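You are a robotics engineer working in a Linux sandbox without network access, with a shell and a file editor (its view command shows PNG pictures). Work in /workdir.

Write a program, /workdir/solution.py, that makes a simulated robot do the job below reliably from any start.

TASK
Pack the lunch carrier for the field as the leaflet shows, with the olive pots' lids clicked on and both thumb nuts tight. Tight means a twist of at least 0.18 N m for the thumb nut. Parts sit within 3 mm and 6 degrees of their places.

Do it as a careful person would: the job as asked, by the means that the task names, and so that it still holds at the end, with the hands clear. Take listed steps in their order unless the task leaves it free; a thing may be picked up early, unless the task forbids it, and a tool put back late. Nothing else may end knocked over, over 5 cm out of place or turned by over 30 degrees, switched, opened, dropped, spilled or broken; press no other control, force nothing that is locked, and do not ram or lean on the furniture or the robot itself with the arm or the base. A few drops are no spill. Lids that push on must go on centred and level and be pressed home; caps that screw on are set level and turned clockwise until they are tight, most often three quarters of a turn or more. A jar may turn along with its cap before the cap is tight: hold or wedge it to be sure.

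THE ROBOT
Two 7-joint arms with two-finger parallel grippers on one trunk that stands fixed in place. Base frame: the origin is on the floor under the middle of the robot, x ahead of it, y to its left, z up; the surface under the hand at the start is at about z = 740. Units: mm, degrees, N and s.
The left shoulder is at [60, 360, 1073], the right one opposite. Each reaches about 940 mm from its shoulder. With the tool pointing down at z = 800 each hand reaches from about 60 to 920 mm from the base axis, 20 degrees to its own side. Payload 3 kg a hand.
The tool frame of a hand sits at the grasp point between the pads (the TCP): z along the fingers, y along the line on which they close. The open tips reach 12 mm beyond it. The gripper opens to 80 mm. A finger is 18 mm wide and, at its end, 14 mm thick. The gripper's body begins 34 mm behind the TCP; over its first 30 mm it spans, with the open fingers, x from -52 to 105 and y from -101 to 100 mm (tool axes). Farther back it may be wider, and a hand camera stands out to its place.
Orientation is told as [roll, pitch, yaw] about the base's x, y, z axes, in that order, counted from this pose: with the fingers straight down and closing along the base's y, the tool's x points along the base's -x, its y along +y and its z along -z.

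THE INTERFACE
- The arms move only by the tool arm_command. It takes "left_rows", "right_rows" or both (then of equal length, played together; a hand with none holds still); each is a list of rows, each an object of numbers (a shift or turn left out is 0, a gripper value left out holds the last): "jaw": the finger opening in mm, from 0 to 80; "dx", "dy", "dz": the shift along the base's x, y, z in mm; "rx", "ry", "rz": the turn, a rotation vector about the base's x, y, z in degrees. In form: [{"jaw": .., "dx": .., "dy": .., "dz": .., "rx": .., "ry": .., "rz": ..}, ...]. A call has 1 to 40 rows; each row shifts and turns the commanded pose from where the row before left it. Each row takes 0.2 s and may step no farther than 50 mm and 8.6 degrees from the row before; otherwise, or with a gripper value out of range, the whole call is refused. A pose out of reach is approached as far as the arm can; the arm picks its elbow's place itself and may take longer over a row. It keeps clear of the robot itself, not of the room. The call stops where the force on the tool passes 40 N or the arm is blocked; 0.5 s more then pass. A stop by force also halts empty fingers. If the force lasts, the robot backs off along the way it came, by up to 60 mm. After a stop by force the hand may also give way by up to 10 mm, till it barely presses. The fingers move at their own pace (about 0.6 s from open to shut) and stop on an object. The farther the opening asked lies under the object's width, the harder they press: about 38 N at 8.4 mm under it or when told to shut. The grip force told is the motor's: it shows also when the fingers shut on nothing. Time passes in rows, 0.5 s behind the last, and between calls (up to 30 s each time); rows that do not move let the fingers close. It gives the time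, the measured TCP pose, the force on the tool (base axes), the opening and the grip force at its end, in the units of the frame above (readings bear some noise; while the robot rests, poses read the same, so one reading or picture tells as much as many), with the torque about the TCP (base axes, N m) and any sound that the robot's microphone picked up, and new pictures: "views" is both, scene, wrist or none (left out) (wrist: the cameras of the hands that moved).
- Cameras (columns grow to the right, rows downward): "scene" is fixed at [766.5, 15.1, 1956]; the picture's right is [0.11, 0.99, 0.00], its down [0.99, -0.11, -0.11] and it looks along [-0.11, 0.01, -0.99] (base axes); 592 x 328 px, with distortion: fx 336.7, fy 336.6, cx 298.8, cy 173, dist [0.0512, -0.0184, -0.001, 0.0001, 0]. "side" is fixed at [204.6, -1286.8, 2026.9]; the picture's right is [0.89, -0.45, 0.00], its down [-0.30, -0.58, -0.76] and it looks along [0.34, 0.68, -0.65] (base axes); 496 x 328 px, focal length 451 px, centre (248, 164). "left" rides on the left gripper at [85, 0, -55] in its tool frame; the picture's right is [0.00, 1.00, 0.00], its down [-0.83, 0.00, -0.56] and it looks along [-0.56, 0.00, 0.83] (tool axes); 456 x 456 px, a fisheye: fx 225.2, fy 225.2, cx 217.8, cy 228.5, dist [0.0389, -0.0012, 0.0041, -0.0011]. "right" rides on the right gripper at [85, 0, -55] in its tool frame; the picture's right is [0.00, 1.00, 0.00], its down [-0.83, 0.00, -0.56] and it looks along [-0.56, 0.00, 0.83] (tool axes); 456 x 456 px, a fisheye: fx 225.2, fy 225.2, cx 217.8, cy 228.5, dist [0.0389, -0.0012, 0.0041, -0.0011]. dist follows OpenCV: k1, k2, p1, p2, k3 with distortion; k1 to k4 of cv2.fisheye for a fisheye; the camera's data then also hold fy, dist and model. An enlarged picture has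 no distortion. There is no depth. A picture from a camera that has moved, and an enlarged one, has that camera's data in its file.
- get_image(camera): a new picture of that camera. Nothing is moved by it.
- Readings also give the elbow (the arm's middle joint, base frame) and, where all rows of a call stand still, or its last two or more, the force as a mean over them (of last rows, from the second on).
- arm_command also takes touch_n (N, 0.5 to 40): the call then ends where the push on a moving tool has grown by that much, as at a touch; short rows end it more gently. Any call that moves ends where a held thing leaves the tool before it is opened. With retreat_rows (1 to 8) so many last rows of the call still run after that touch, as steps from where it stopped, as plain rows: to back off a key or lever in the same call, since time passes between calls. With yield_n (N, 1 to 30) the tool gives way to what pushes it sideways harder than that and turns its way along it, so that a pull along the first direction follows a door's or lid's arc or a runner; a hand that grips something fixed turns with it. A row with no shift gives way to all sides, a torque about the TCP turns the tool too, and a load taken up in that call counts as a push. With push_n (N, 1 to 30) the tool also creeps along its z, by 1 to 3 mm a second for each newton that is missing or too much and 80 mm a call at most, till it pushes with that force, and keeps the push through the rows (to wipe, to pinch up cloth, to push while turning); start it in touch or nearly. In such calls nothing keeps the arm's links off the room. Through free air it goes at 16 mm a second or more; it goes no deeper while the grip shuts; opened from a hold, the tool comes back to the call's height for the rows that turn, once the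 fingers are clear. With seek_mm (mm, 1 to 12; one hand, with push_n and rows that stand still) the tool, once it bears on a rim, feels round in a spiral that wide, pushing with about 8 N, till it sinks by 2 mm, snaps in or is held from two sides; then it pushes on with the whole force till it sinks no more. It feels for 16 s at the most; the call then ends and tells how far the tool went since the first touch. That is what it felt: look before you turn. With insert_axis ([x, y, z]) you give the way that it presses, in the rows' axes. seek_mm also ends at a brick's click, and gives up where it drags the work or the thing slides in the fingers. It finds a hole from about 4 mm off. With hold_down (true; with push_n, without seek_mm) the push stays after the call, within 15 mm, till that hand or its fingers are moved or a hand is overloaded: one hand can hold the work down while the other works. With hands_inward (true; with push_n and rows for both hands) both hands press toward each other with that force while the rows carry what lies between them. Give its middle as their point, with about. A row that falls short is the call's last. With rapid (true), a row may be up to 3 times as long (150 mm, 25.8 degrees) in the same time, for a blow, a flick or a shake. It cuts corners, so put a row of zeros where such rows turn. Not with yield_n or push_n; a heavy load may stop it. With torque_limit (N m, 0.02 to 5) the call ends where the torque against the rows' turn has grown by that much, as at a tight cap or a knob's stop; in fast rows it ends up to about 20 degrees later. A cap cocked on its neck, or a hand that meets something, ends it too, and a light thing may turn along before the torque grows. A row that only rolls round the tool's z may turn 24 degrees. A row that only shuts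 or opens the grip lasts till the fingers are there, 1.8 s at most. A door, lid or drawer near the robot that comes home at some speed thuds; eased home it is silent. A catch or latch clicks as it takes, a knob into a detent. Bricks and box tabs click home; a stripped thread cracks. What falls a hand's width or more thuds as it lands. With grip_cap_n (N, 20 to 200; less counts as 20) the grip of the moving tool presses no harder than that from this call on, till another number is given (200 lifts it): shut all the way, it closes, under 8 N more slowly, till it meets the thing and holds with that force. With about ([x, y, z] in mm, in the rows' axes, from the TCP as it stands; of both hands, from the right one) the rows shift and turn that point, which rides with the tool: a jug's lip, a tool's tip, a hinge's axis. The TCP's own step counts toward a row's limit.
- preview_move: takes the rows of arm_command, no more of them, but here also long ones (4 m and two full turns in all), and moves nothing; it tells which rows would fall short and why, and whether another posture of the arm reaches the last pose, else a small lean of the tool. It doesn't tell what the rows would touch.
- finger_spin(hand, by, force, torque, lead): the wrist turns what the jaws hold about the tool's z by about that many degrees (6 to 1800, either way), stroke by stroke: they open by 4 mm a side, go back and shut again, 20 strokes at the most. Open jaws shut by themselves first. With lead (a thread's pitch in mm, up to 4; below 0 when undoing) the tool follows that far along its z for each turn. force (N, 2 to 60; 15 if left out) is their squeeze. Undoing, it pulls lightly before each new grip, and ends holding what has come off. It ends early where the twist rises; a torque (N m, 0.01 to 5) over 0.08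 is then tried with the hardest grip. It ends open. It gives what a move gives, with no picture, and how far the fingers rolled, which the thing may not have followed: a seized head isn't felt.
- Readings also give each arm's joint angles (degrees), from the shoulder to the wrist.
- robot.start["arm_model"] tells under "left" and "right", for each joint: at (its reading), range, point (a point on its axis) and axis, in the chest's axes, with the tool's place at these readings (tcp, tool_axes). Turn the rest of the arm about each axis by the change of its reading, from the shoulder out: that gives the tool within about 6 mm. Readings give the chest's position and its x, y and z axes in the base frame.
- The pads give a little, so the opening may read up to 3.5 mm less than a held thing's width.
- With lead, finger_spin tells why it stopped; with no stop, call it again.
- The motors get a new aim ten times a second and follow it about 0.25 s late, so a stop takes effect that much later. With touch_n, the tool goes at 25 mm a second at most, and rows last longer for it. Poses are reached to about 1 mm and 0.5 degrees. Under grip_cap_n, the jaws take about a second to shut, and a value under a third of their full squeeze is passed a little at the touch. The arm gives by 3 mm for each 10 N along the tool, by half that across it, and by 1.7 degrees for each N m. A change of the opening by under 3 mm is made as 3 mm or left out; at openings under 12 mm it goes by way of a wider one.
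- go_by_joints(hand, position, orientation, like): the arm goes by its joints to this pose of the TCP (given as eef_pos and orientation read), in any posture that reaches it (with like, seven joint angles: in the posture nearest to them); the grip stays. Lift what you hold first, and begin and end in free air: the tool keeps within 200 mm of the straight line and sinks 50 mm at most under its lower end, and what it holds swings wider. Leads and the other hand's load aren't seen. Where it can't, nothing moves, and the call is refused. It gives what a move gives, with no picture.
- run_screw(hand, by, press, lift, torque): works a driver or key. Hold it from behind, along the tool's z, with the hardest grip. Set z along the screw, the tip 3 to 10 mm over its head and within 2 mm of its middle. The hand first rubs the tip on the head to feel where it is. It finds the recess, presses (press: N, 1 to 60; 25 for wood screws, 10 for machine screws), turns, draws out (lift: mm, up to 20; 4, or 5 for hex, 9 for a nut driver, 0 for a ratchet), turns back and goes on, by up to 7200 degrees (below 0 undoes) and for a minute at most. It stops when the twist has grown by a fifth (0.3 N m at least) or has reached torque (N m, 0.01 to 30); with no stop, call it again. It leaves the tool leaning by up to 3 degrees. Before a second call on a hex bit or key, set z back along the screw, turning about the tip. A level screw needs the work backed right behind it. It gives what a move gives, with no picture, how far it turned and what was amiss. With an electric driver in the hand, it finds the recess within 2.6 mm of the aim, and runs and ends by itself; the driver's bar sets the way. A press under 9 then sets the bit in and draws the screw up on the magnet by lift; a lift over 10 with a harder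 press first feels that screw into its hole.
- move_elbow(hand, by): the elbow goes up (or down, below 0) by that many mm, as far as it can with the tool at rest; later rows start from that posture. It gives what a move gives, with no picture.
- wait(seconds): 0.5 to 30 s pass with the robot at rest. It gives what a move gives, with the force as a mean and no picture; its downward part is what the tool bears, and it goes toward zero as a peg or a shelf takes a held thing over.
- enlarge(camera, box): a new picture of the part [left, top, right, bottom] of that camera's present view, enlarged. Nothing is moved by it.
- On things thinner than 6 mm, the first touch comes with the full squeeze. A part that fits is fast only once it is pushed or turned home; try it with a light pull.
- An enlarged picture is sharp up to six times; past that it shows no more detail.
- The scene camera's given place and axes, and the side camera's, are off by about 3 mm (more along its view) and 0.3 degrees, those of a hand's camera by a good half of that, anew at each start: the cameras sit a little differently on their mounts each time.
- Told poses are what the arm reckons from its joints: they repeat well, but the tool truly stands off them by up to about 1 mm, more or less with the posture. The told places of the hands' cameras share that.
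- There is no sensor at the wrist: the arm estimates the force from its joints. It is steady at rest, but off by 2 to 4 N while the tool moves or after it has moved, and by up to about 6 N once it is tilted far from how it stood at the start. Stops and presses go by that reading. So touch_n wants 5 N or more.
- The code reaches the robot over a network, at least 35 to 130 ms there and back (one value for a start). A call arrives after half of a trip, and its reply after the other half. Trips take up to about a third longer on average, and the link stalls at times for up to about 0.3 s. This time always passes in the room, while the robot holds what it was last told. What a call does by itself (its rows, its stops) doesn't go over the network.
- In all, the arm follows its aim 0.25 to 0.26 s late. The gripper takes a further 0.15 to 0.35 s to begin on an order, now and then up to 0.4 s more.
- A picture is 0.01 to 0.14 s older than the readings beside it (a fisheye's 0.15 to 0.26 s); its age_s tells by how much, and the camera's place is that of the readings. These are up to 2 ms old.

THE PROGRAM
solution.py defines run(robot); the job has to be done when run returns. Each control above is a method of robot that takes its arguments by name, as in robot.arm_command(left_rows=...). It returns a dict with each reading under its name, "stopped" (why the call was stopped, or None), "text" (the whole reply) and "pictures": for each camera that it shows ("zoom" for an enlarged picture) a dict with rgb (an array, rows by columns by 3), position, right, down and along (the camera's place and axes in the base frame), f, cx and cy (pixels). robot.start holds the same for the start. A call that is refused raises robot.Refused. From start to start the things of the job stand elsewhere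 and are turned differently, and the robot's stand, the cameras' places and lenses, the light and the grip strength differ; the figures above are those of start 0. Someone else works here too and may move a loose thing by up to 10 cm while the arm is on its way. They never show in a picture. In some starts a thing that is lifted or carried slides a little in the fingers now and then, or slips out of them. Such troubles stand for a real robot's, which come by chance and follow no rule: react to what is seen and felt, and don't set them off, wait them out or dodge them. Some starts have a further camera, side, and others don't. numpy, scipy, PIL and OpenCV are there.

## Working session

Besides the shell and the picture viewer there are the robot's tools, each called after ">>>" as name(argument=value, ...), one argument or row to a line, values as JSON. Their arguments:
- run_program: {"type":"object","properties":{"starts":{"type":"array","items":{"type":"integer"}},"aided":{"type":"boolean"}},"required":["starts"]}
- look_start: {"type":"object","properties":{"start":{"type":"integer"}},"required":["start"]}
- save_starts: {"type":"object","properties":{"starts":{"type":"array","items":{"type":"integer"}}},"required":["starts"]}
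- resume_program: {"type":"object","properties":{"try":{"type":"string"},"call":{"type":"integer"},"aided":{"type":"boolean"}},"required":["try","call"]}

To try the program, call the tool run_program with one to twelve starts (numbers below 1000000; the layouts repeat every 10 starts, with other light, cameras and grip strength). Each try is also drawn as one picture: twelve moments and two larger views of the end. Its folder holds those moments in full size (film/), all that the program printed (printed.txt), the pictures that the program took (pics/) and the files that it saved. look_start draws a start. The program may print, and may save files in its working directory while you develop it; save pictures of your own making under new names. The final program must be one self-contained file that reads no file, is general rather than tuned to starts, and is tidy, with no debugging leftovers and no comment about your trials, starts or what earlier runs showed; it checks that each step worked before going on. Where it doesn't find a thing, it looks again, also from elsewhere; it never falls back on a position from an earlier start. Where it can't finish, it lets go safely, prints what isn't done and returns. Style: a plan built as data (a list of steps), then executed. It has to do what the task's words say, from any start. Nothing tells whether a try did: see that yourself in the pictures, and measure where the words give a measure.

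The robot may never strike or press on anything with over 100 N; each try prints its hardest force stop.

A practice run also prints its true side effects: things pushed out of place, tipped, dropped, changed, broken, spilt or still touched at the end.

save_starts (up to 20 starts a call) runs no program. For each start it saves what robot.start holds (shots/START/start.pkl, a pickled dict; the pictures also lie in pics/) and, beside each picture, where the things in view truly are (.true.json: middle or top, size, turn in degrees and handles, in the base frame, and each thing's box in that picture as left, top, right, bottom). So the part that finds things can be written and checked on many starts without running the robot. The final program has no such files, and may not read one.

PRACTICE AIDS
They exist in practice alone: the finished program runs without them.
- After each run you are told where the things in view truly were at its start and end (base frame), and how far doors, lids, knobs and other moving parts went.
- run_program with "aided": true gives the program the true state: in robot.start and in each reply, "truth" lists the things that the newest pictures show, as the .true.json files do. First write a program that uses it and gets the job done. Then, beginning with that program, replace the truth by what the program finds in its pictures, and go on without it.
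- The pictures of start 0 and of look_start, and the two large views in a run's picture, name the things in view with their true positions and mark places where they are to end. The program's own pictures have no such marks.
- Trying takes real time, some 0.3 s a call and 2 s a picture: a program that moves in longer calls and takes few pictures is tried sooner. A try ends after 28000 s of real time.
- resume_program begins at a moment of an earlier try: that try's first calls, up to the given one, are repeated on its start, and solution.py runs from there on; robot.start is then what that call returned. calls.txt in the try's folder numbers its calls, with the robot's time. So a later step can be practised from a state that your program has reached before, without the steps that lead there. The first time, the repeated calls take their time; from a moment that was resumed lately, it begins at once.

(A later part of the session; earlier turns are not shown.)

```bash
cd /workdir; cat > solution.py <<'EOF'
import numpy as np, cv2
def run(robot):
    r = robot.get_image(camera="side")
    r = robot.enlarge(camera="side", box=[265,100,395,235])
    r = robot.enlarge(camera="side", box=[280,105,345,170])
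    # right hand: move near to the leaflet
    print(robot.preview_move(right_rows=[{"dx":150,"dy":20,"dz":0,"ry":-25}])["text"])
    r = robot.arm_command(right_rows=[{"dx":30,"dy":4,"dz":0,"ry":-5}]*5, views="wrist")
    print(r["text"])
    r = robot.enlarge(camera="right", box=[100,100,350,350])
    print({k:v for k,v in r["pictures"]["zoom"].items() if k!="rgb"}, r["pictures"]["zoom"]["rgb"].shape)
    print(r["text"])
EOF
```

```text
(no output)
```

>>> run_program(
  starts=[0],
  aided=true,
)

```text
start 0: the program ran to its end; ended at 2 s after 6 calls; force stops 0; side effects: none; picture: runs/002_start0/film.png
truly, at the start (base frame, mm): carrier frame middle [810.0, 20.0, 835.0], turned -90.0 degrees; red lunch tin middle [911.0, 245.0, 767.0], turned -75.0 degrees; stuffed pepper middle [596.0, 341.0, 759.0], turned -81.0 degrees; stuffed pepper middle [594.0, 273.0, 759.0], turned -66.0 degrees; stuffed pepper middle [615.0, 200.0, 759.0], turned -50.0 degrees; stuffed pepper middle [697.0, 73.0, 759.0], turned -11.0 degrees; blue lunch tin middle [819.0, -183.0, 767.0], turned -94.0 degrees; olive pot middle [623.0, -159.0, 754.0], turned -91.0 degrees; olive pot middle [705.0, -142.0, 754.0], turned -98.0 degrees; cream lunch tin middle [784.0, 453.0, 767.0], turned 1.0 degrees; sesame bread ring middle [639.0, -29.0, 752.0], turned -78.0 degrees; carrier lid middle [821.0, -373.0, 751.0], turned -99.0 degrees; carrier handle middle [741.0, 219.0, 761.0], turned -64.0 degrees; olive pot lid middle [605.0, -294.0, 745.0], turned -93.0 degrees; olive pot lid middle [688.0, -289.0, 745.0], turned -112.0 degrees; thumb nut middle [607.0, -391.0, 746.0], turned -78.0 degrees
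truly, at the end (base frame, mm): carrier frame middle [810.0, 20.0, 835.0], turned -90.0 degrees; red lunch tin middle [911.0, 245.0, 767.0], turned -75.0 degrees; stuffed pepper middle [596.0, 341.0, 759.0], turned -81.0 degrees; stuffed pepper middle [594.0, 273.0, 759.0], turned -66.0 degrees; stuffed pepper middle [615.0, 200.0, 759.0], turned -50.0 degrees; stuffed pepper middle [697.0, 73.0, 759.0], turned -11.0 degrees; blue lunch tin middle [819.0, -183.0, 767.0], turned -94.0 degrees; olive pot middle [623.0, -159.0, 754.0], turned -91.0 degrees; olive pot middle [705.0, -142.0, 754.0], turned -98.0 degrees; cream lunch tin middle [784.0, 453.0, 767.0], turned 1.0 degrees; sesame bread ring middle [639.0, -29.0, 752.0], turned -78.0 degrees; carrier lid middle [821.0, -373.0, 751.0], turned -99.0 degrees; carrier handle middle [741.0, 219.0, 761.0], turned -64.0 degrees; olive pot lid middle [605.0, -294.0, 745.0], turned -93.0 degrees; olive pot lid middle [688.0, -289.0, 745.0], turned -112.0 degrees; thumb nut middle [607.0, -391.0, 746.0], turned -78.0 degrees
every row is in reach
clock: 1.9
left_eef_pos: [458.7, 242.8, 1041.8]
left_orientation: [0.0, 0.0, 0.0]
left_wrist_force: [0.2, -0.4, -0.3]
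left_ft_torque: [0.06, 0.11, -0.08]
left_finger_gap: 80.1
left_finger_force: 0.0
left_joint angles: [7.6, -21.2, 8.5, 145.3, 3.7, 55.7, 13.5]
left_elbow: [20.9, 353.1, 1397.1]
right_eef_pos: [745.1, -237.2, 1037.9]
right_orientation: [0.1, -24.9, -0.2]
right_wrist_force: [-0.8, -0.4, -0.7]
right_ft_torque: [0.05, -0.38, 0.09]
right_finger_gap: 80.1
right_finger_force: 0.1
right_joint angles: [7.9, 17.1, 2.7, 109.1, -10.5, 29.6, 18.6]
right_elbow: [229.8, -332.1, 1350.9]
right joints allow a turn about the tool's z of: [140.0, -250.0]
chest position: [0.0, 0.1, 1072.9]
chest axes: [[1.0, 0.0001, -0.0001], [-0.0001, 1.0, 0.0], [0.0001, 0.0, 1.0]]
{'position': array([ 645.1, -237.7, 1051.7]), 'right': array([0.0047, 1.    , 0.0014]), 'down': array([ 0.5116, -0.0036,  0.8593]), 'along': array([ 0.8593, -0.0034, -0.5116]), 'f': 329.5, 'cx': 211.7, 'cy': 235.7, 'age_s': 0.23} (456, 456, 3)
1.46 times; it has an f, cx and cy of its own
```

```bash
cd /workdir; ls -R runs | head -50; cat runs/002_start0/calls.txt
```

```text
runs:
002_start0

runs/002_start0:
calls.txt
film
film.png
pics
printed.txt
solution.py

runs/002_start0/film:
00_0s.png
01_0s.png
02_0s.png
03_0s.png
04_0s.png
05_0s.png
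06_2s.png
07_2s.png
08_2s.png
09_2s.png
10_2s.png
11_2s.png

runs/002_start0/pics:
000_left.json
000_left.png
000_right.json
000_right.png
000_scene.json
000_scene.png
000_side.json
000_side.png
001_side.json
001_side.png
002_zoom.json
002_zoom.png
003_zoom.json
003_zoom.png
005_right.json
005_right.png
006_zoom.json
006_zoom.png
1 0.1 s get_image
2 0.1 s enlarge
3 0.2 s enlarge
4 0.2 s preview_move
5 1.9 s arm_command
6 2.0 s enlarge
```

View /workdir/runs/002_start0/film.png

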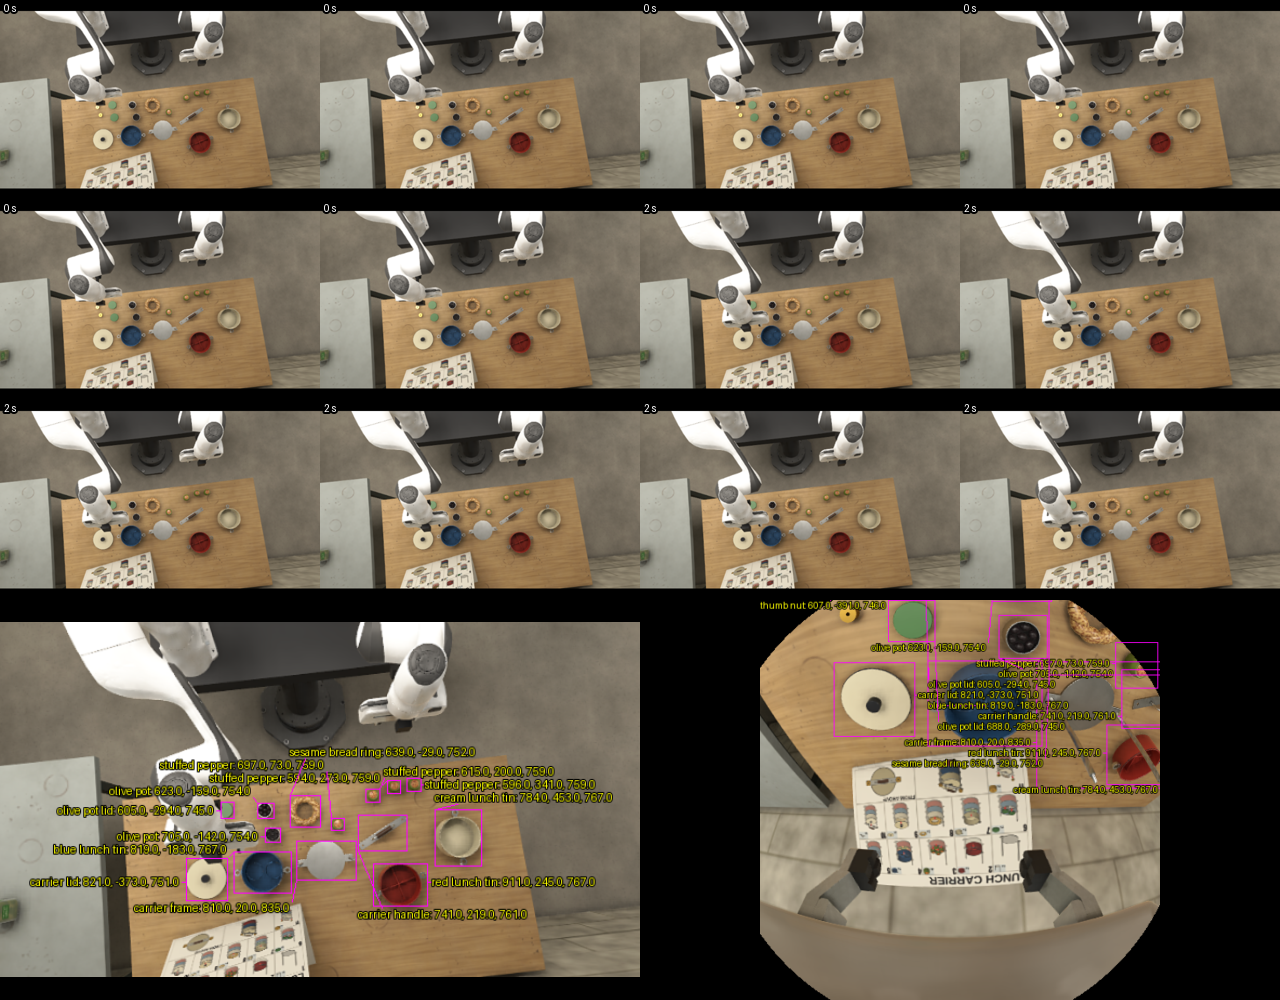

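```bash
cd /workdir; python3 -c "
import cv2, numpy as np
a=cv2.imread('runs/002_start0/pics/002_zoom.png');b=cv2.imread('runs/002_start0/pics/006_zoom.png')
print(a.shape,b.shape)
b=cv2.rotate(b,cv2.ROTATE_180)
cv2.imwrite('tmp/a.png',np.hstack([cv2.resize(a,(int(a.shape[1]*912/a.shape[0]),912),interpolation=cv2.INTER_CUBIC),cv2.resize(b,None,fx=2,fy=2,interpolation=cv2.INTER_CUBIC)]))
"
```

```text
(328, 496, 3) (456, 456, 3)
```

View /workdir/tmp/a.png

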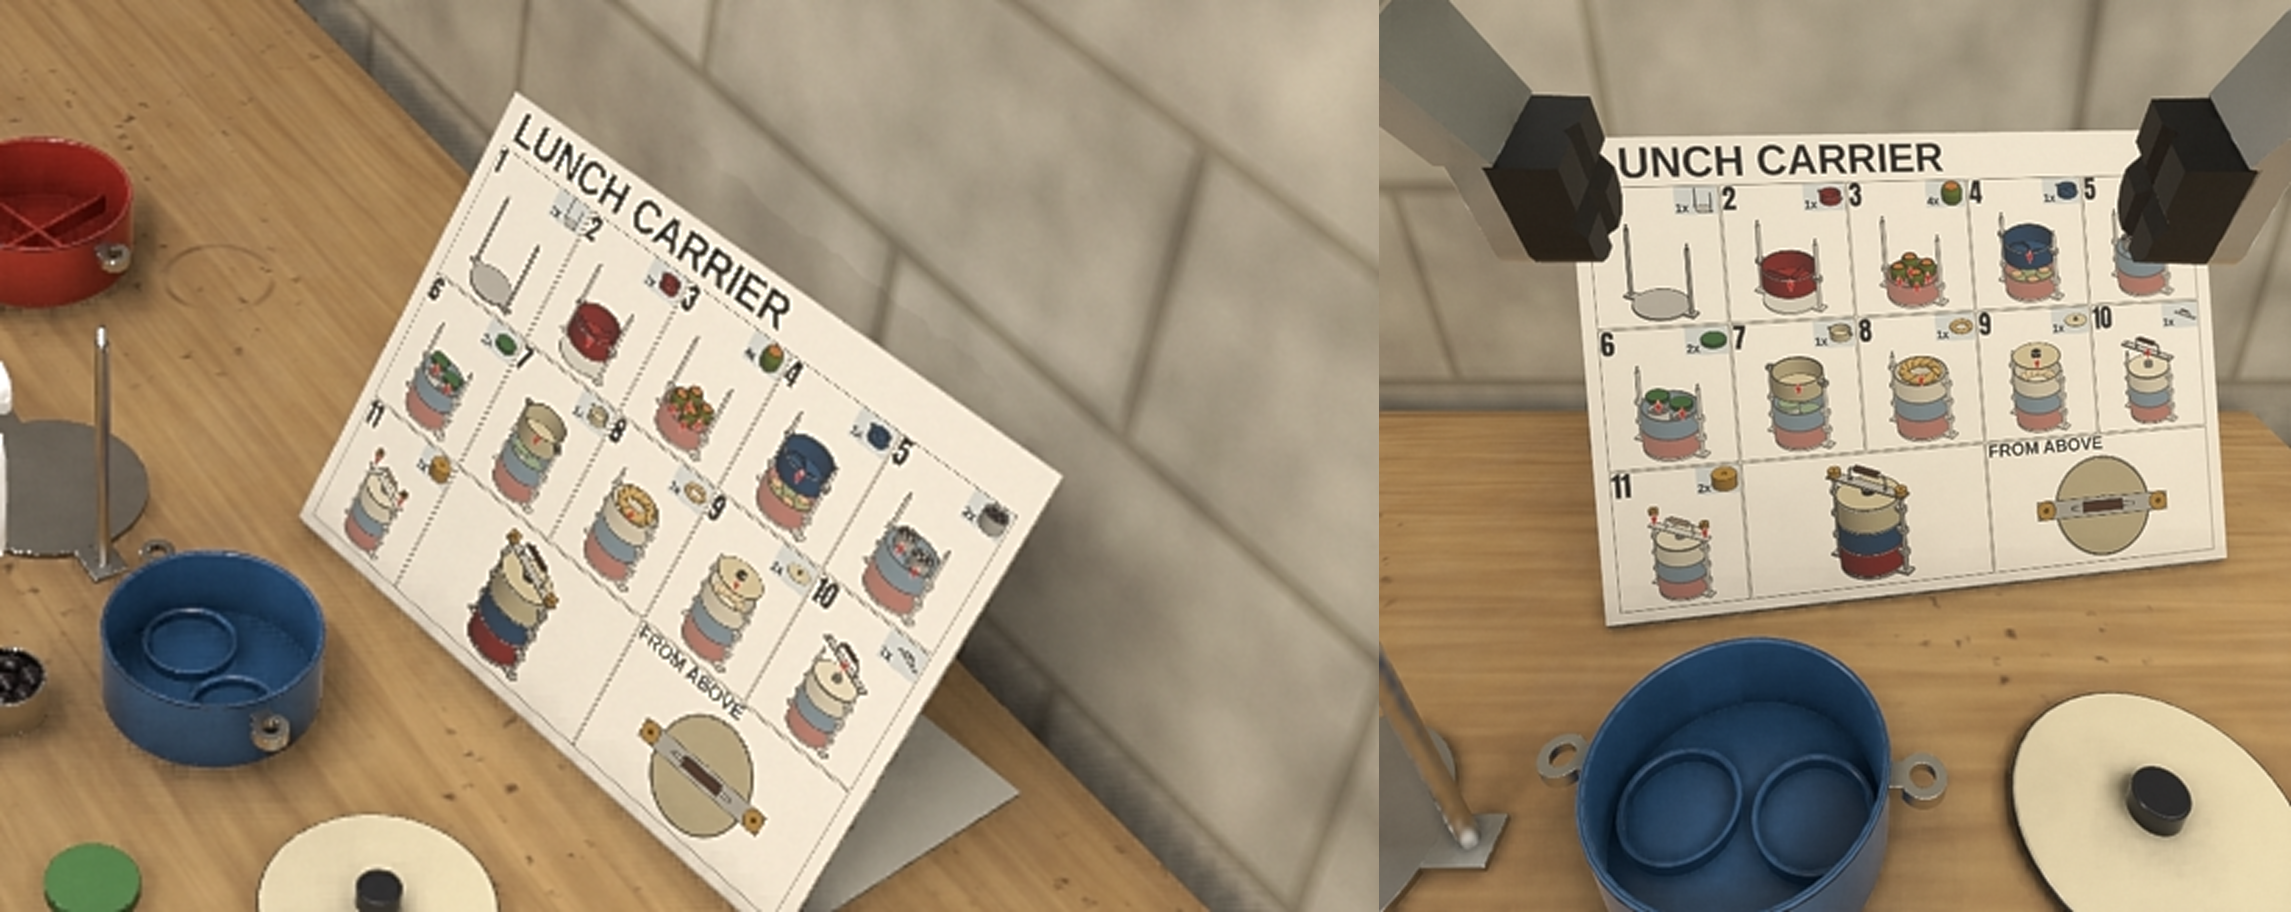

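```bash
cd /workdir; mkdir -p dev; cat > dev/base0.py <<'EOF'
import numpy as np, cv2, json
from scipy.spatial.transform import Rotation as Rot
R0 = np.diag([-1.0, 1.0, -1.0])
def ori(roll=0, pitch=0, yaw=0):
    return Rot.from_euler("xyz", [roll, pitch, yaw], degrees=True).as_matrix() @ R0
def project(cam, P):
    P = np.atleast_2d(np.asarray(P, float)) - cam["position"]
    x, y, z = P @ cam["right"], P @ cam["down"], P @ cam["along"]
    if cam.get("model") == "fisheye":
        r = np.hypot(x, y) + 1e-9
        t = np.arctan2(r, z); k = cam["dist"]
        s = t * (1 + k[0]*t**2 + k[1]*t**4 + k[2]*t**6 + k[3]*t**8) / r
        u, v = x*s, y*s
    else:
        u, v = x/z, y/z
        if cam.get("model") == "radial":
            k1,k2,p1,p2,k3 = cam["dist"]; r2=u*u+v*v; g=1+k1*r2+k2*r2**2+k3*r2**3
            u, v = u*g+2*p1*u*v+p2*(r2+2*u*u), v*g+p1*(r2+2*v*v)+2*p2*u*v
    return np.stack([cam["f"]*u+cam["cx"], cam.get("fy",cam["f"])*v+cam["cy"]], -1)
class Hand:
    def __init__(s, robot, side):
        s.robot, s.side = robot, side
        s.take(robot.start)
        s.lens = robot.start["pictures"].get(side) if "pictures" in robot.start else None
    def take(s, r):
        s.last = r
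        s.p = np.array(r[s.side+"_eef_pos"], float); s.R = ori(*r[s.side+"_orientation"])
        s.gap = r[s.side+"_finger_gap"]; s.F = np.array(r[s.side+"_wrist_force"]); s.T=np.array(r[s.side+"_ft_torque"])
        return r
    def rows(s, rows, **k):
        return s.take(s.robot.arm_command(**{s.side+"_rows": rows}, **k))
    def go(s, p=None, R=None, jaw=None, step=40, turn=8, hold=0, **k):
        p = s.p if p is None else np.array(p, float); R = s.R if R is None else R
        d = p - s.p; w = Rot.from_matrix(R @ s.R.T).as_rotvec(degrees=True)
        n = max(1, int(np.ceil(max(np.linalg.norm(d)/step, np.linalg.norm(w)/turn))))
        row = dict(zip(("dx","dy","dz","rx","ry","rz"), map(float, np.r_[d, w]/n)))
        if jaw is not None: row["jaw"] = jaw
        rows=[row]*n+[{"dx":0.0}]*hold
        while rows:
            r = s.rows(rows[:40], **k); rows=rows[40:]
            if r["stopped"]: print("STOP", r["stopped"]); break
        return r
    def cam(s):
        c = dict(f=225.2, fy=225.2, cx=217.8, cy=228.5, dist=[0.0389,-0.0012,0.0041,-0.0011], model="fisheye")
        if s.lens: c.update({k: s.lens[k] for k in c})
        c.update(position=s.p + s.R @ [85,0,-55], right=s.R @ [0,1,0], down=s.R @ [-0.826,0,-0.5636], along=s.R @ [-0.5636,0,0.826])
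        return c
    def zoom(s, P, half):
        c = s.cam(); u = project(c, P)[0]
        h = max(38, half*225/np.linalg.norm(np.array(P)-c["position"]))
        b = [int(u[0]-h), int(u[1]-h), int(u[0]+h), int(u[1]+h)]
        b = [max(b[0],0),max(b[1],0),min(b[2],456),min(b[3],456)]
        return s.robot.enlarge(camera=s.side, box=b)["pictures"]["zoom"]
    def view(s, P, dist, pitch=0, yaw=0):
        R = ori(0, pitch, yaw)
        along = R @ [-0.5636,0,0.826]
        p = np.array(P) - dist*along - R @ [85,0,-55]
        return s.go(p, R)
EOF
cat dev/base0.py > solution.py; cat >> solution.py <<'EOF'
def run(robot):
    L, R = Hand(robot,"left"), Hand(robot,"right")
    R.go([860,-200,960], ori(0,-15,0), views="wrist"); print(R.p, R.last["right_orientation"])
    for b in ([100,120,228,248],[200,120,328,248],[100,200,228,328],[200,200,328,328]):
        robot.enlarge(camera="right", box=b)
    def shot(H, P, half, dist, pitch=0, yaw=0):
        H.view(P, dist, pitch, yaw); print(P, H.p, H.last[H.side+"_orientation"], H.last["stopped"])
        z = H.zoom(P, half)
    R.go([760,-200,1000], ori())
    shot(R,[819,-183,770],100,230,0)
    shot(R,[819,-183,770],100,250,30)
    shot(R,[821,-373,750],75,220,0)
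    shot(R,[607,-391,746],20,200,0)
    shot(R,[607,-391,746],20,200,30)
    shot(R,[605,-294,745],35,200,0)
    shot(R,[623,-159,754],35,200,0)
    shot(R,[623,-159,754],35,220,30)
    shot(R,[639,-29,752],65,220,0)
    R.go([560,-100,1000], ori())
    shot(R,[810,-60,915],25,200,-25)
    shot(R,[810,20,835],130,330,-10)
    R.go([560,-300,1050], ori())
    shot(L,[615,200,759],30,200,0)
    shot(L,[615,200,759],30,220,30)
    shot(L,[741,219,761],100,230,0)
    shot(L,[741,219,761],100,250,30)
    shot(L,[911,245,770],100,250,0)
    shot(L,[784,453,770],100,230,0)
    shot(L,[784,453,770],100,250,30)
EOF
```

```text
(no output)
```

>>> run_program(
  starts=[0],
  aided=true,
)

```text
start 0: the program ran to its end; ended at 35 s after 44 calls; force stops 0; side effects: none; picture: runs/003_start0/film.png
truly, at the start (base frame, mm): carrier frame middle [810.0, 20.0, 835.0], turned -90.0 degrees; red lunch tin middle [911.0, 245.0, 767.0], turned -75.0 degrees; stuffed pepper middle [596.0, 341.0, 759.0], turned -81.0 degrees; stuffed pepper middle [594.0, 273.0, 759.0], turned -66.0 degrees; stuffed pepper middle [615.0, 200.0, 759.0], turned -50.0 degrees; stuffed pepper middle [697.0, 73.0, 759.0], turned -11.0 degrees; blue lunch tin middle [819.0, -183.0, 767.0], turned -94.0 degrees; olive pot middle [623.0, -159.0, 754.0], turned -91.0 degrees; olive pot middle [705.0, -142.0, 754.0], turned -98.0 degrees; cream lunch tin middle [784.0, 453.0, 767.0], turned 1.0 degrees; sesame bread ring middle [639.0, -29.0, 752.0], turned -78.0 degrees; carrier lid middle [821.0, -373.0, 751.0], turned -99.0 degrees; carrier handle middle [741.0, 219.0, 761.0], turned -64.0 degrees; olive pot lid middle [605.0, -294.0, 745.0], turned -93.0 degrees;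 olive pot lid middle [688.0, -289.0, 745.0], turned -112.0 degrees; thumb nut middle [607.0, -391.0, 746.0], turned -78.0 degrees
truly, at the end (base frame, mm): carrier frame middle [810.0, 20.0, 835.0], turned -90.0 degrees; red lunch tin middle [911.0, 245.0, 767.0], turned -75.0 degrees; stuffed pepper middle [596.0, 341.0, 759.0], turned -81.0 degrees; stuffed pepper middle [594.0, 273.0, 759.0], turned -66.0 degrees; stuffed pepper middle [615.0, 200.0, 759.0], turned -50.0 degrees; stuffed pepper middle [697.0, 73.0, 759.0], turned -11.0 degrees; blue lunch tin middle [819.0, -183.0, 767.0], turned -94.0 degrees; olive pot middle [623.0, -159.0, 754.0], turned -91.0 degrees; olive pot middle [705.0, -142.0, 754.0], turned -98.0 degrees; cream lunch tin middle [784.0, 453.0, 767.0], turned 1.0 degrees; sesame bread ring middle [639.0, -29.0, 752.0], turned -78.0 degrees; carrier lid middle [821.0, -373.0, 751.0], turned -99.0 degrees; carrier handle middle [741.0, 219.0, 761.0], turned -64.0 degrees; olive pot lid middle [605.0, -294.0, 745.0], turned -93.0 degrees; olive pot lid middle [688.0, -289.0, 745.0], turned -112.0 degrees; thumb nut middle [607.0, -391.0, 746.0], turned -78.0 degrees
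[ 860.3 -200.5  959.4] [0.0, -14.8, -0.1]
[819, -183, 770] [ 774.6 -182.8  904.6] [0.0, 0.3, 0.3] None
[819, -183, 770] [ 801.5 -182.8  913.7] [0.0, 11.2, 0.4] None
[821, -373, 750] [ 782.2 -372.7  877. ] [0.1, 0.2, -0.1] None
[607, -391, 746] [ 578.6 -391.4  855.9] [-0.1, -0.2, -0.3] None
[607, -391, 746] [ 638.9 -391.   854.9] [0.1, 30.1, 0.3] None
[605, -294, 745] [ 576.9 -293.8  855.3] [0.0, -0.1, -0.1] None
[623, -159, 754] [ 595.1 -159.6  863.9] [-0.1, 0.2, -0.1] None
[623, -159, 754] [ 652.9 -158.9  884.4] [0.4, 29.8, 0.4] None
[639, -29, 752] [600.5 -29.3 878.2] [0.1, 0.2, -0.4] None
[810, -60, 915] [ 738.3  -60.1 1003.8] [0.3, -24.6, -0.4] None
[810, 20, 835] [ 672.6   19.3 1031.4] [-0.1, -10.4, 0.1] None
[615, 200, 759] [586.6 199.6 869.8] [0.0, 0.1, 0.0] None
[615, 200, 759] [645.2 199.5 887.1] [0.2, 30.1, -0.1] None
[741, 219, 761] [695.6 219.7 896.5] [-0.3, -0.2, 0.0] None
[741, 219, 761] [755.9 218.9 915.4] [0.0, 24.3, -0.1] None
[911, 245, 770] [854.  244.8 921.4] [-0.3, 0.0, 0.1] None
[784, 453, 770] [739.7 453.3 905.5] [0.1, 0.1, -0.1] None
[784, 453, 770] [785.7 452.7 920.2] [0.3, 19.1, 0.0] None
```

```bash
cd /workdir; cat > dev/mont.py <<'EOF'
import sys, cv2, numpy as np, glob
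def mont(files, out, cols=3, scale=1.0, rot=False):
    ims=[]
    for f in files:
        a=cv2.imread(f)
        if rot: a=cv2.rotate(a,cv2.ROTATE_180)
        if scale!=1: a=cv2.resize(a,None,fx=scale,fy=scale,interpolation=cv2.INTER_CUBIC if scale>1 else cv2.INTER_AREA)
        cv2.putText(a,f.split('/')[-1][:-4],(3,14),0,0.45,(0,255,255),1)
        ims.append(a)
    h=max(a.shape[0] for a in ims); w=max(a.shape[1] for a in ims)
    n=len(ims); rows=(n+cols-1)//cols
    M=np.zeros((rows*h,cols*w,3),np.uint8)
    for i,a in enumerate(ims): M[i//cols*h:i//cols*h+a.shape[0], i%cols*w:i%cols*w+a.shape[1]]=a
    cv2.imwrite(out,M)
if __name__=="__main__":
    out,cols,scale,rot=sys.argv[1],int(sys.argv[2]),float(sys.argv[3]),int(sys.argv[4])
    mont(sys.argv[5:],out,cols,scale,rot)
EOF
ls runs/003_start0/pics/*zoom.png | tr '\n' ' '; Z=($(ls runs/003_start0/pics/*zoom.png)); python3 dev/mont.py tmp/a.png 2 1.6 1 ${Z[3]} ${Z[2]} ${Z[1]} ${Z[0]}; python3 dev/mont.py tmp/b.png 3 1.1 1 ${Z[@]:4:9};  python3 dev/mont.py tmp/c.png 3 1.1 1 ${Z[@]:13:9}
```

```text
runs/003_start0/pics/002_zoom.png runs/003_start0/pics/003_zoom.png runs/003_start0/pics/004_zoom.png runs/003_start0/pics/005_zoom.png runs/003_start0/pics/009_zoom.png runs/003_start0/pics/011_zoom.png runs/003_start0/pics/013_zoom.png runs/003_start0/pics/016_zoom.png runs/003_start0/pics/018_zoom.png runs/003_start0/pics/020_zoom.png runs/003_start0/pics/022_zoom.png runs/003_start0/pics/025_zoom.png runs/003_start0/pics/027_zoom.png runs/003_start0/pics/030_zoom.png runs/003_start0/pics/033_zoom.png runs/003_start0/pics/036_zoom.png runs/003_start0/pics/039_zoom.png runs/003_start0/pics/041_zoom.png runs/003_start0/pics/043_zoom.png runs/003_start0/pics/045_zoom.png runs/003_start0/pics/048_zoom.png runs/003_start0/pics/050_zoom.png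 
```

View /workdir/tmp/a.png

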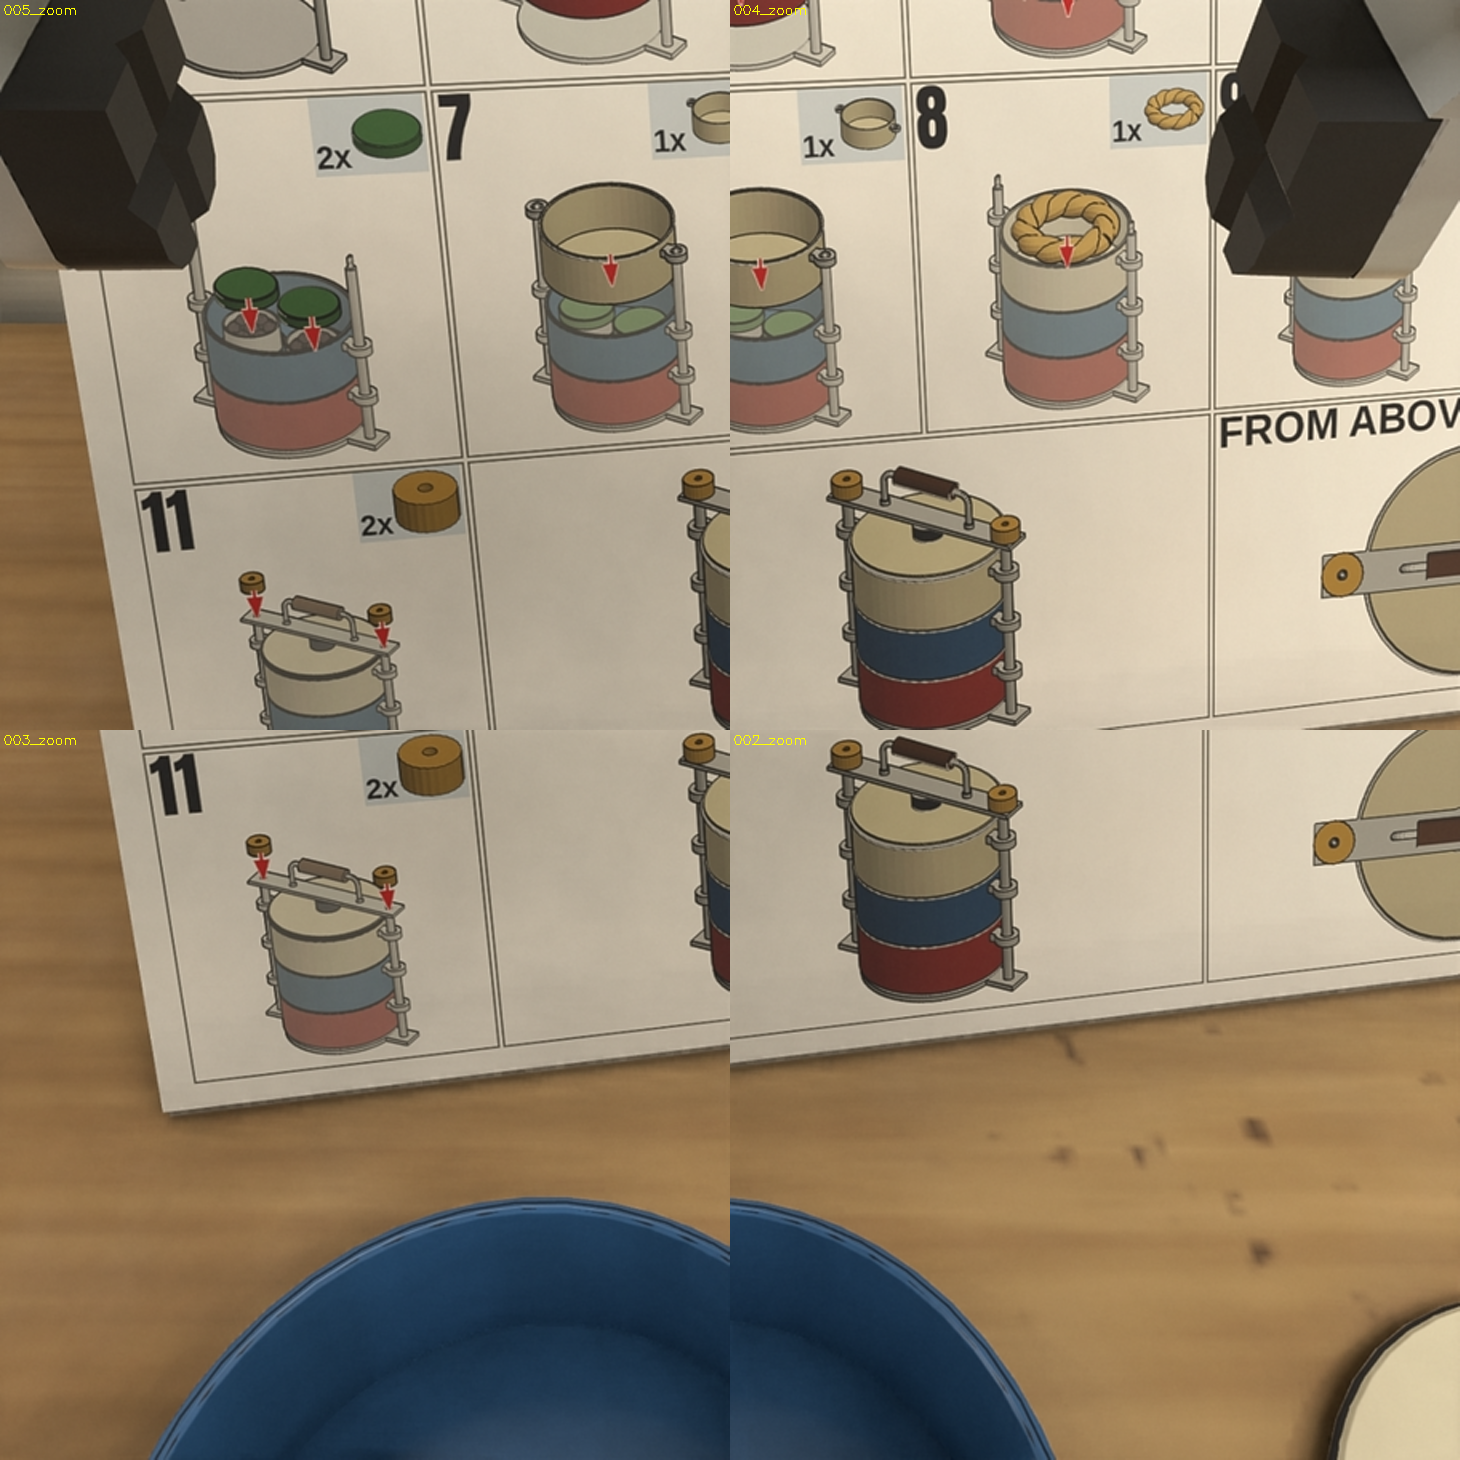

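View /workdir/tmp/b.png

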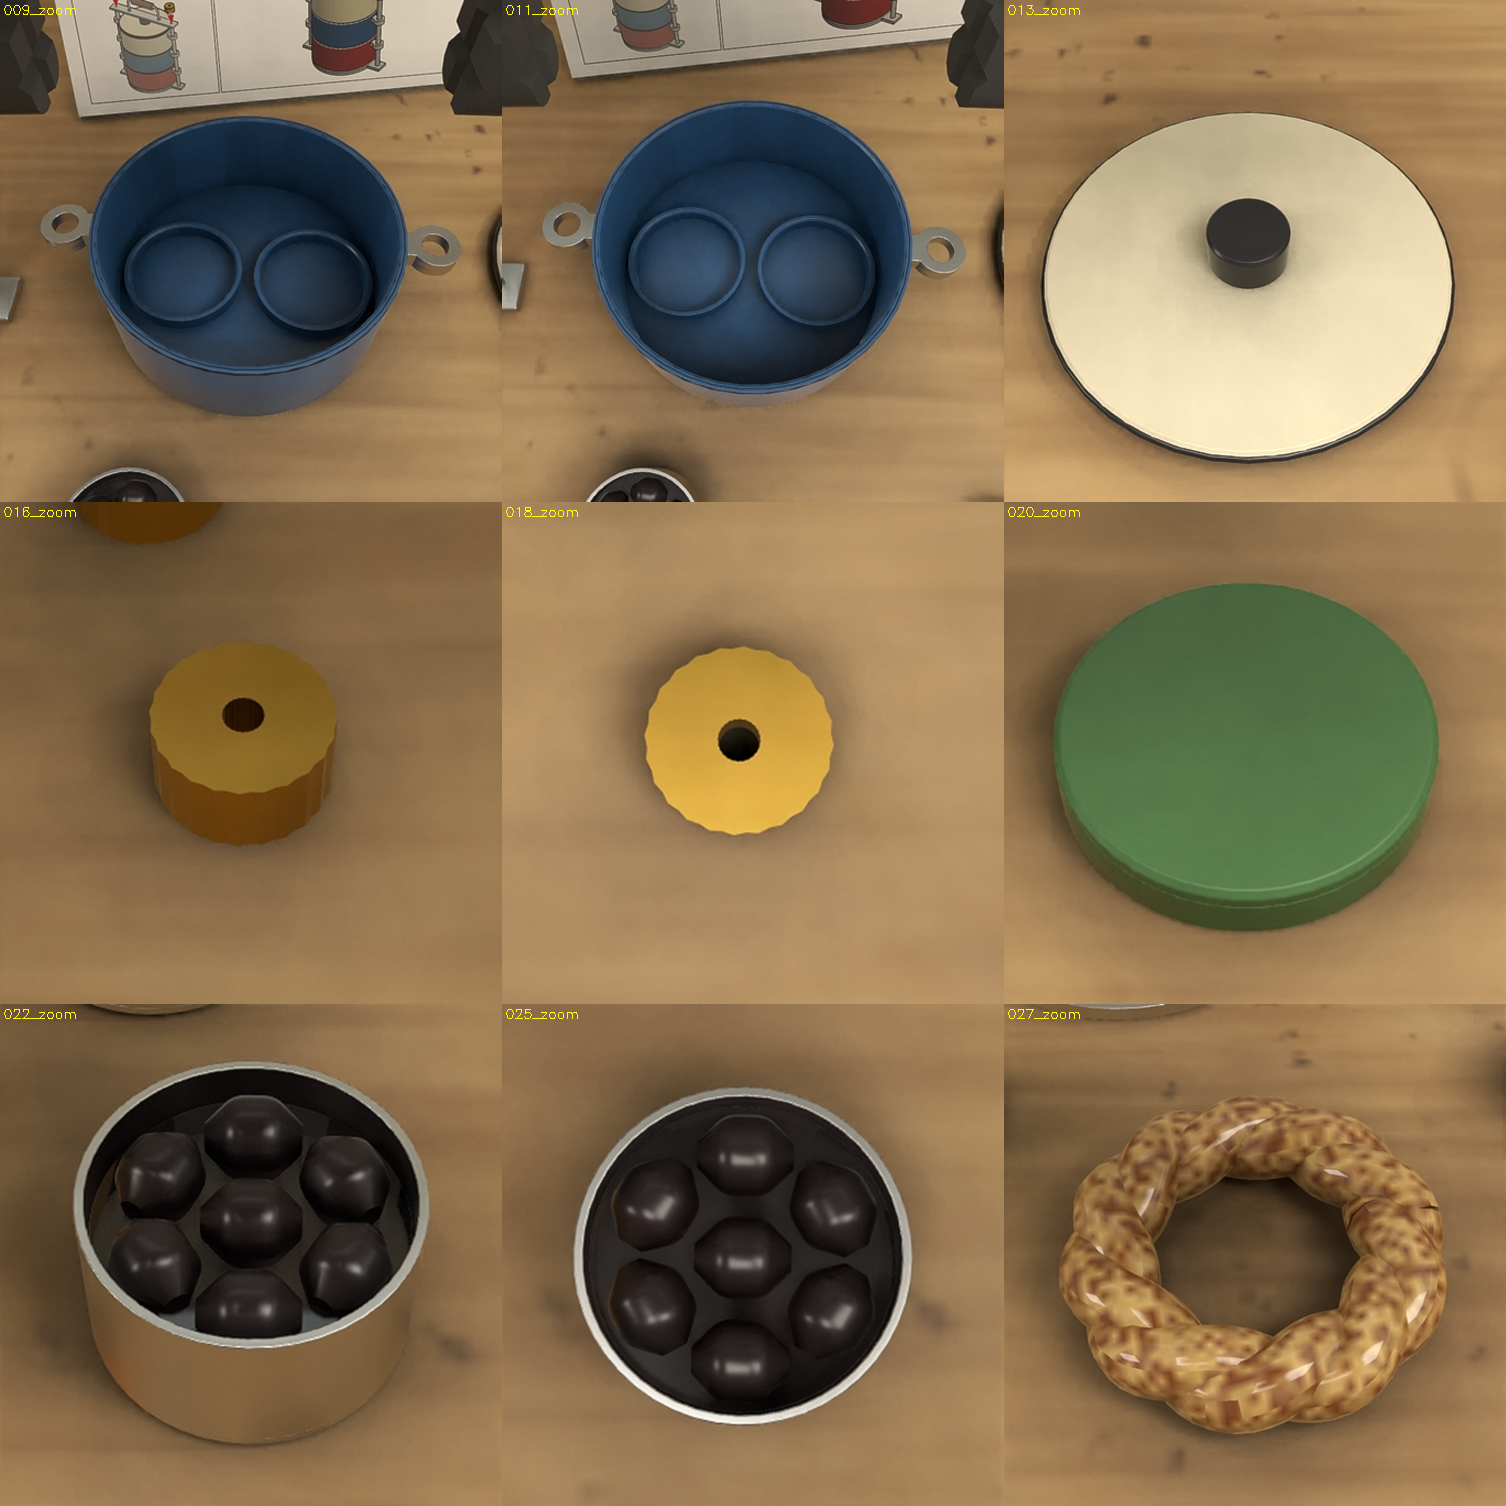

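View /workdir/tmp/c.png

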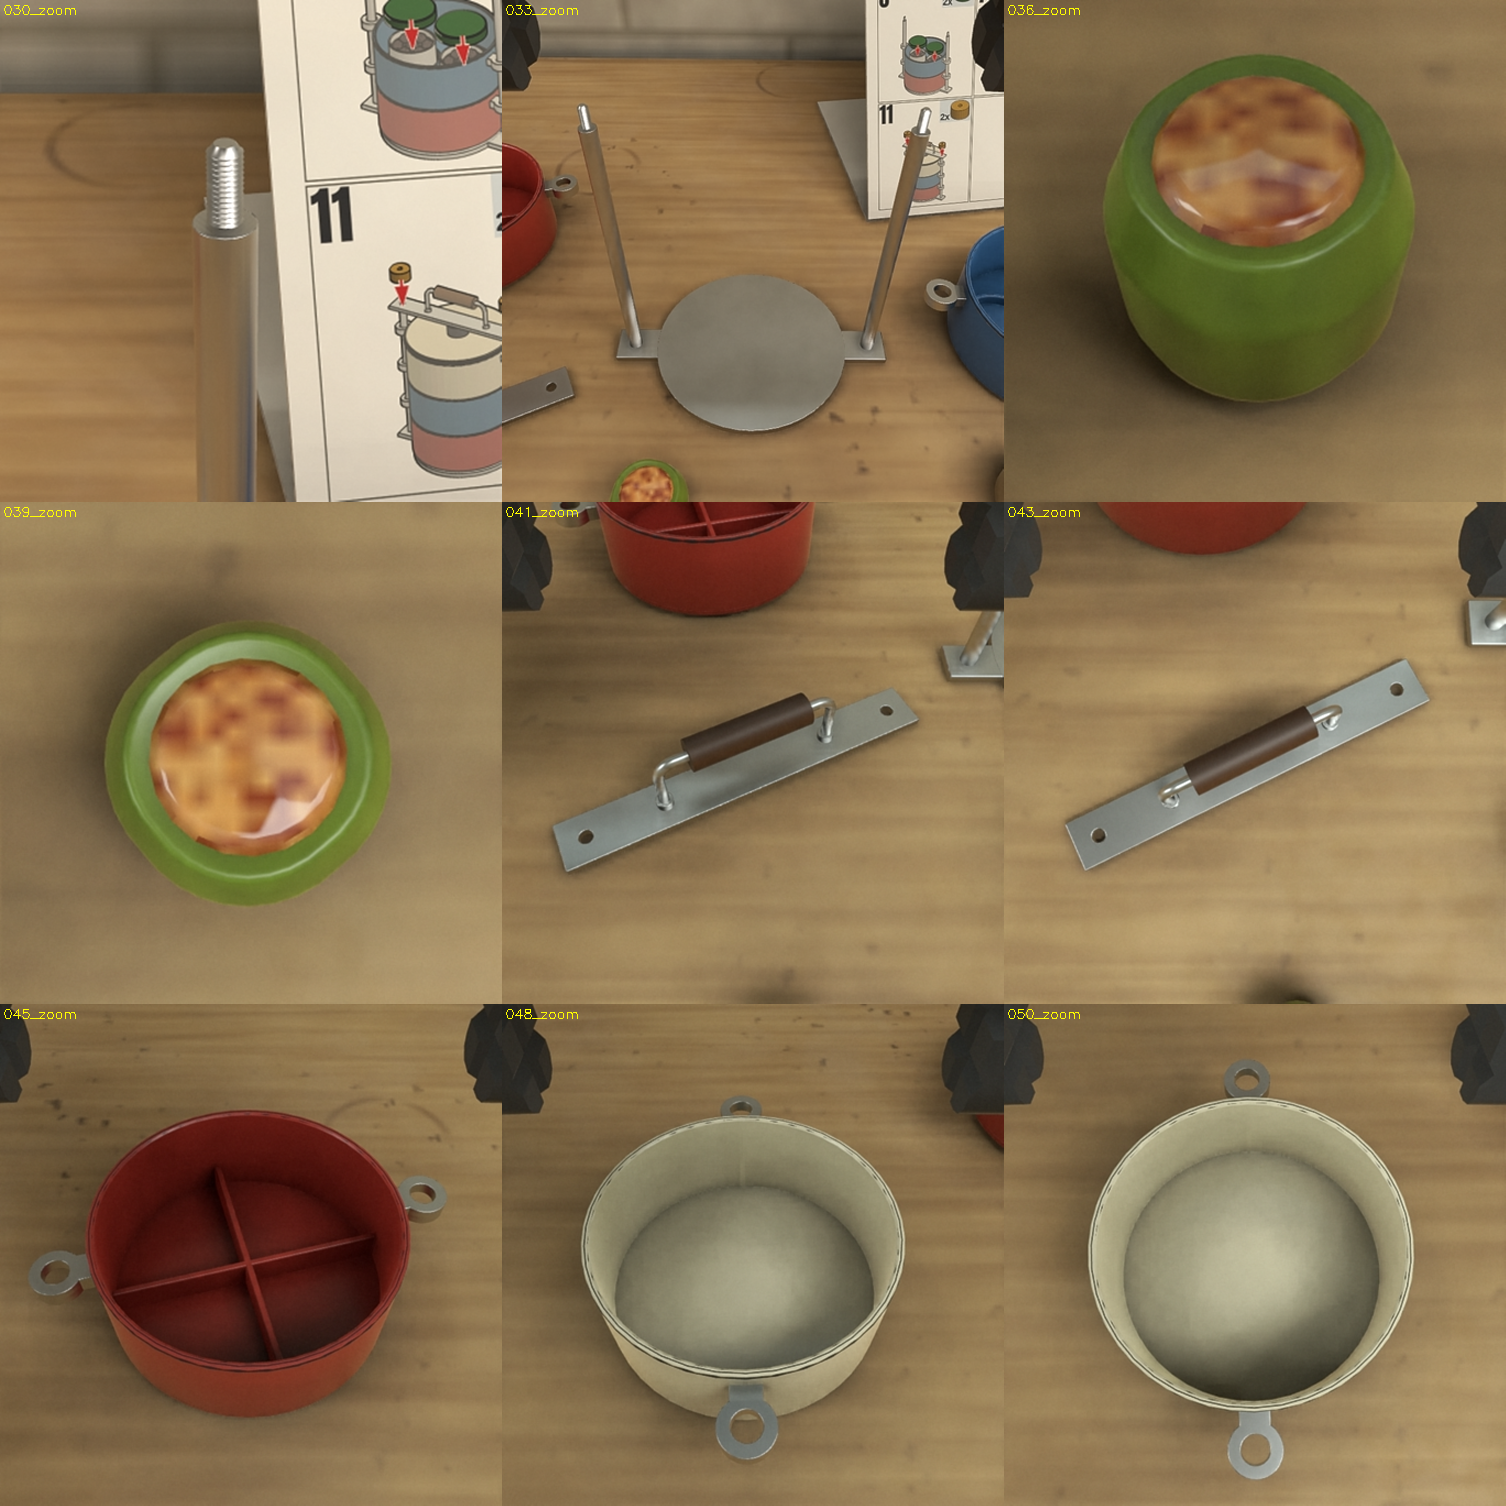

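```bash
cd /workdir; cat dev/base0.py > solution.py; cat >> solution.py <<'EOF'
def run(robot):
    L, R = Hand(robot,"left"), Hand(robot,"right")
    R.go([880,-160,1000], ori(0,-35,0), views="wrist"); print(R.p, R.last["right_orientation"])
    for b in ([150,200,226,276],[210,200,286,276],[150,160,226,236],[210,160,286,236],[90,180,190,280],[260,180,360,280]):
        robot.enlarge(camera="right", box=b)
    R.go([600,-330,1050], ori())
    L.go([600,60,1000], ori())
    # right camera looks level at the left hand
    R.go([600,-330,1100], ori(0,0,90))
    R.go([600,-280,1100], ori(0,-55,90), views="wrist"); print(R.p, R.last["right_orientation"], R.last["stopped"])
    for yaw,jaw in ((0,80),(90,80),(90,40),(90,0),(-90,80),(-45,80)):
        L.go([600,60,1000], ori(0,0,yaw), jaw=jaw, hold=4); print(L.p, L.last["left_orientation"], L.last["left_joint angles"])
        R.zoom([600,60,1090],160)
        R.zoom([600,60,1020],60)
EOF
```

```text
(no output)
```

>>> run_program(
  starts=[0],
)

```text
start 0: the program ran to its end; ended at 30 s after 29 calls; force stops 0; side effects: none; picture: runs/004_start0/film.png
truly, at the start (base frame, mm): carrier frame middle [810.0, 20.0, 835.0], turned -90.0 degrees; red lunch tin middle [911.0, 245.0, 767.0], turned -75.0 degrees; stuffed pepper middle [596.0, 341.0, 759.0], turned -81.0 degrees; stuffed pepper middle [594.0, 273.0, 759.0], turned -66.0 degrees; stuffed pepper middle [615.0, 200.0, 759.0], turned -50.0 degrees; stuffed pepper middle [697.0, 73.0, 759.0], turned -11.0 degrees; blue lunch tin middle [819.0, -183.0, 767.0], turned -94.0 degrees; olive pot middle [623.0, -159.0, 754.0], turned -91.0 degrees; olive pot middle [705.0, -142.0, 754.0], turned -98.0 degrees; cream lunch tin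 middle [784.0, 453.0, 767.0], turned 1.0 degrees; sesame bread ring middle [639.0, -29.0, 752.0], turned -78.0 degrees; carrier lid middle [821.0, -373.0, 751.0], turned -99.0 degrees; carrier handle middle [741.0, 219.0, 761.0], turned -64.0 degrees; olive pot lid middle [605.0, -294.0, 745.0], turned -93.0 degrees; olive pot lid middle [688.0, -289.0, 745.0], turned -112.0 degrees; thumb nut middle [607.0, -391.0, 746.0], turned -78.0 degrees
truly, at the end (base frame, mm): carrier frame middle [810.0, 20.0, 835.0], turned -90.0 degrees; red lunch tin middle [911.0, 245.0, 767.0], turned -75.0 degrees; stuffed pepper middle [596.0, 341.0, 759.0], turned -81.0 degrees; stuffed pepper middle [594.0, 273.0, 759.0], turned -66.0 degrees; stuffed pepper middle [615.0, 200.0, 759.0], turned -50.0 degrees; stuffed pepper middle [697.0, 73.0, 759.0], turned -11.0 degrees; blue lunch tin middle [819.0, -183.0, 767.0], turned -94.0 degrees; olive pot middle [623.0, -159.0, 754.0], turned -91.0 degrees; olive pot middle [705.0, -142.0, 754.0], turned -98.0 degrees; cream lunch tin middle [784.0, 453.0, 767.0], turned 1.0 degrees; sesame bread ring middle [639.0, -29.0, 752.0], turned -78.0 degrees; carrier lid middle [821.0, -373.0, 751.0], turned -99.0 degrees; carrier handle middle [741.0, 219.0, 761.0], turned -64.0 degrees; olive pot lid middle [605.0, -294.0, 745.0], turned -93.0 degrees; olive pot lid middle [688.0, -289.0, 745.0], turned -112.0 degrees; thumb nut middle [607.0, -391.0, 746.0], turned -78.0 degrees
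[ 879.5 -160.6 1001.7] [-0.1, -34.7, 0.1]
[ 599.9 -279.8 1100.1] [0.5, -54.9, 89.7] None
[600.3  59.6 999.9] [0.0, 0.0, 0.0] [14.0, 16.6, 16.2, 108.1, -5.5, 56.1, 32.7]
[600.3  60.1 999.8] [0.0, 0.1, 90.1] [31.0, 15.9, -2.2, 108.3, 0.8, 55.8, 118.6]
[600.3  60.1 999.8] [0.0, 0.1, 90.1] [31.0, 15.9, -2.1, 108.3, 0.8, 55.8, 118.6]
[600.3  60.  999.8] [-0.1, -0.4, 90.1] [31.2, 16.0, -2.2, 108.1, 0.2, 56.1, 119.0]
[600.   60.6 999.4] [-0.3, -0.1, 130.7] [90.9, 88.4, -105.2, 102.3, 84.8, 104.3, 118.5]
[ 599.7   60.2 1000.2] [0.0, -0.1, -44.8] [94.1, 70.5, -94.0, 103.1, 70.2, 89.3, -54.3]
```

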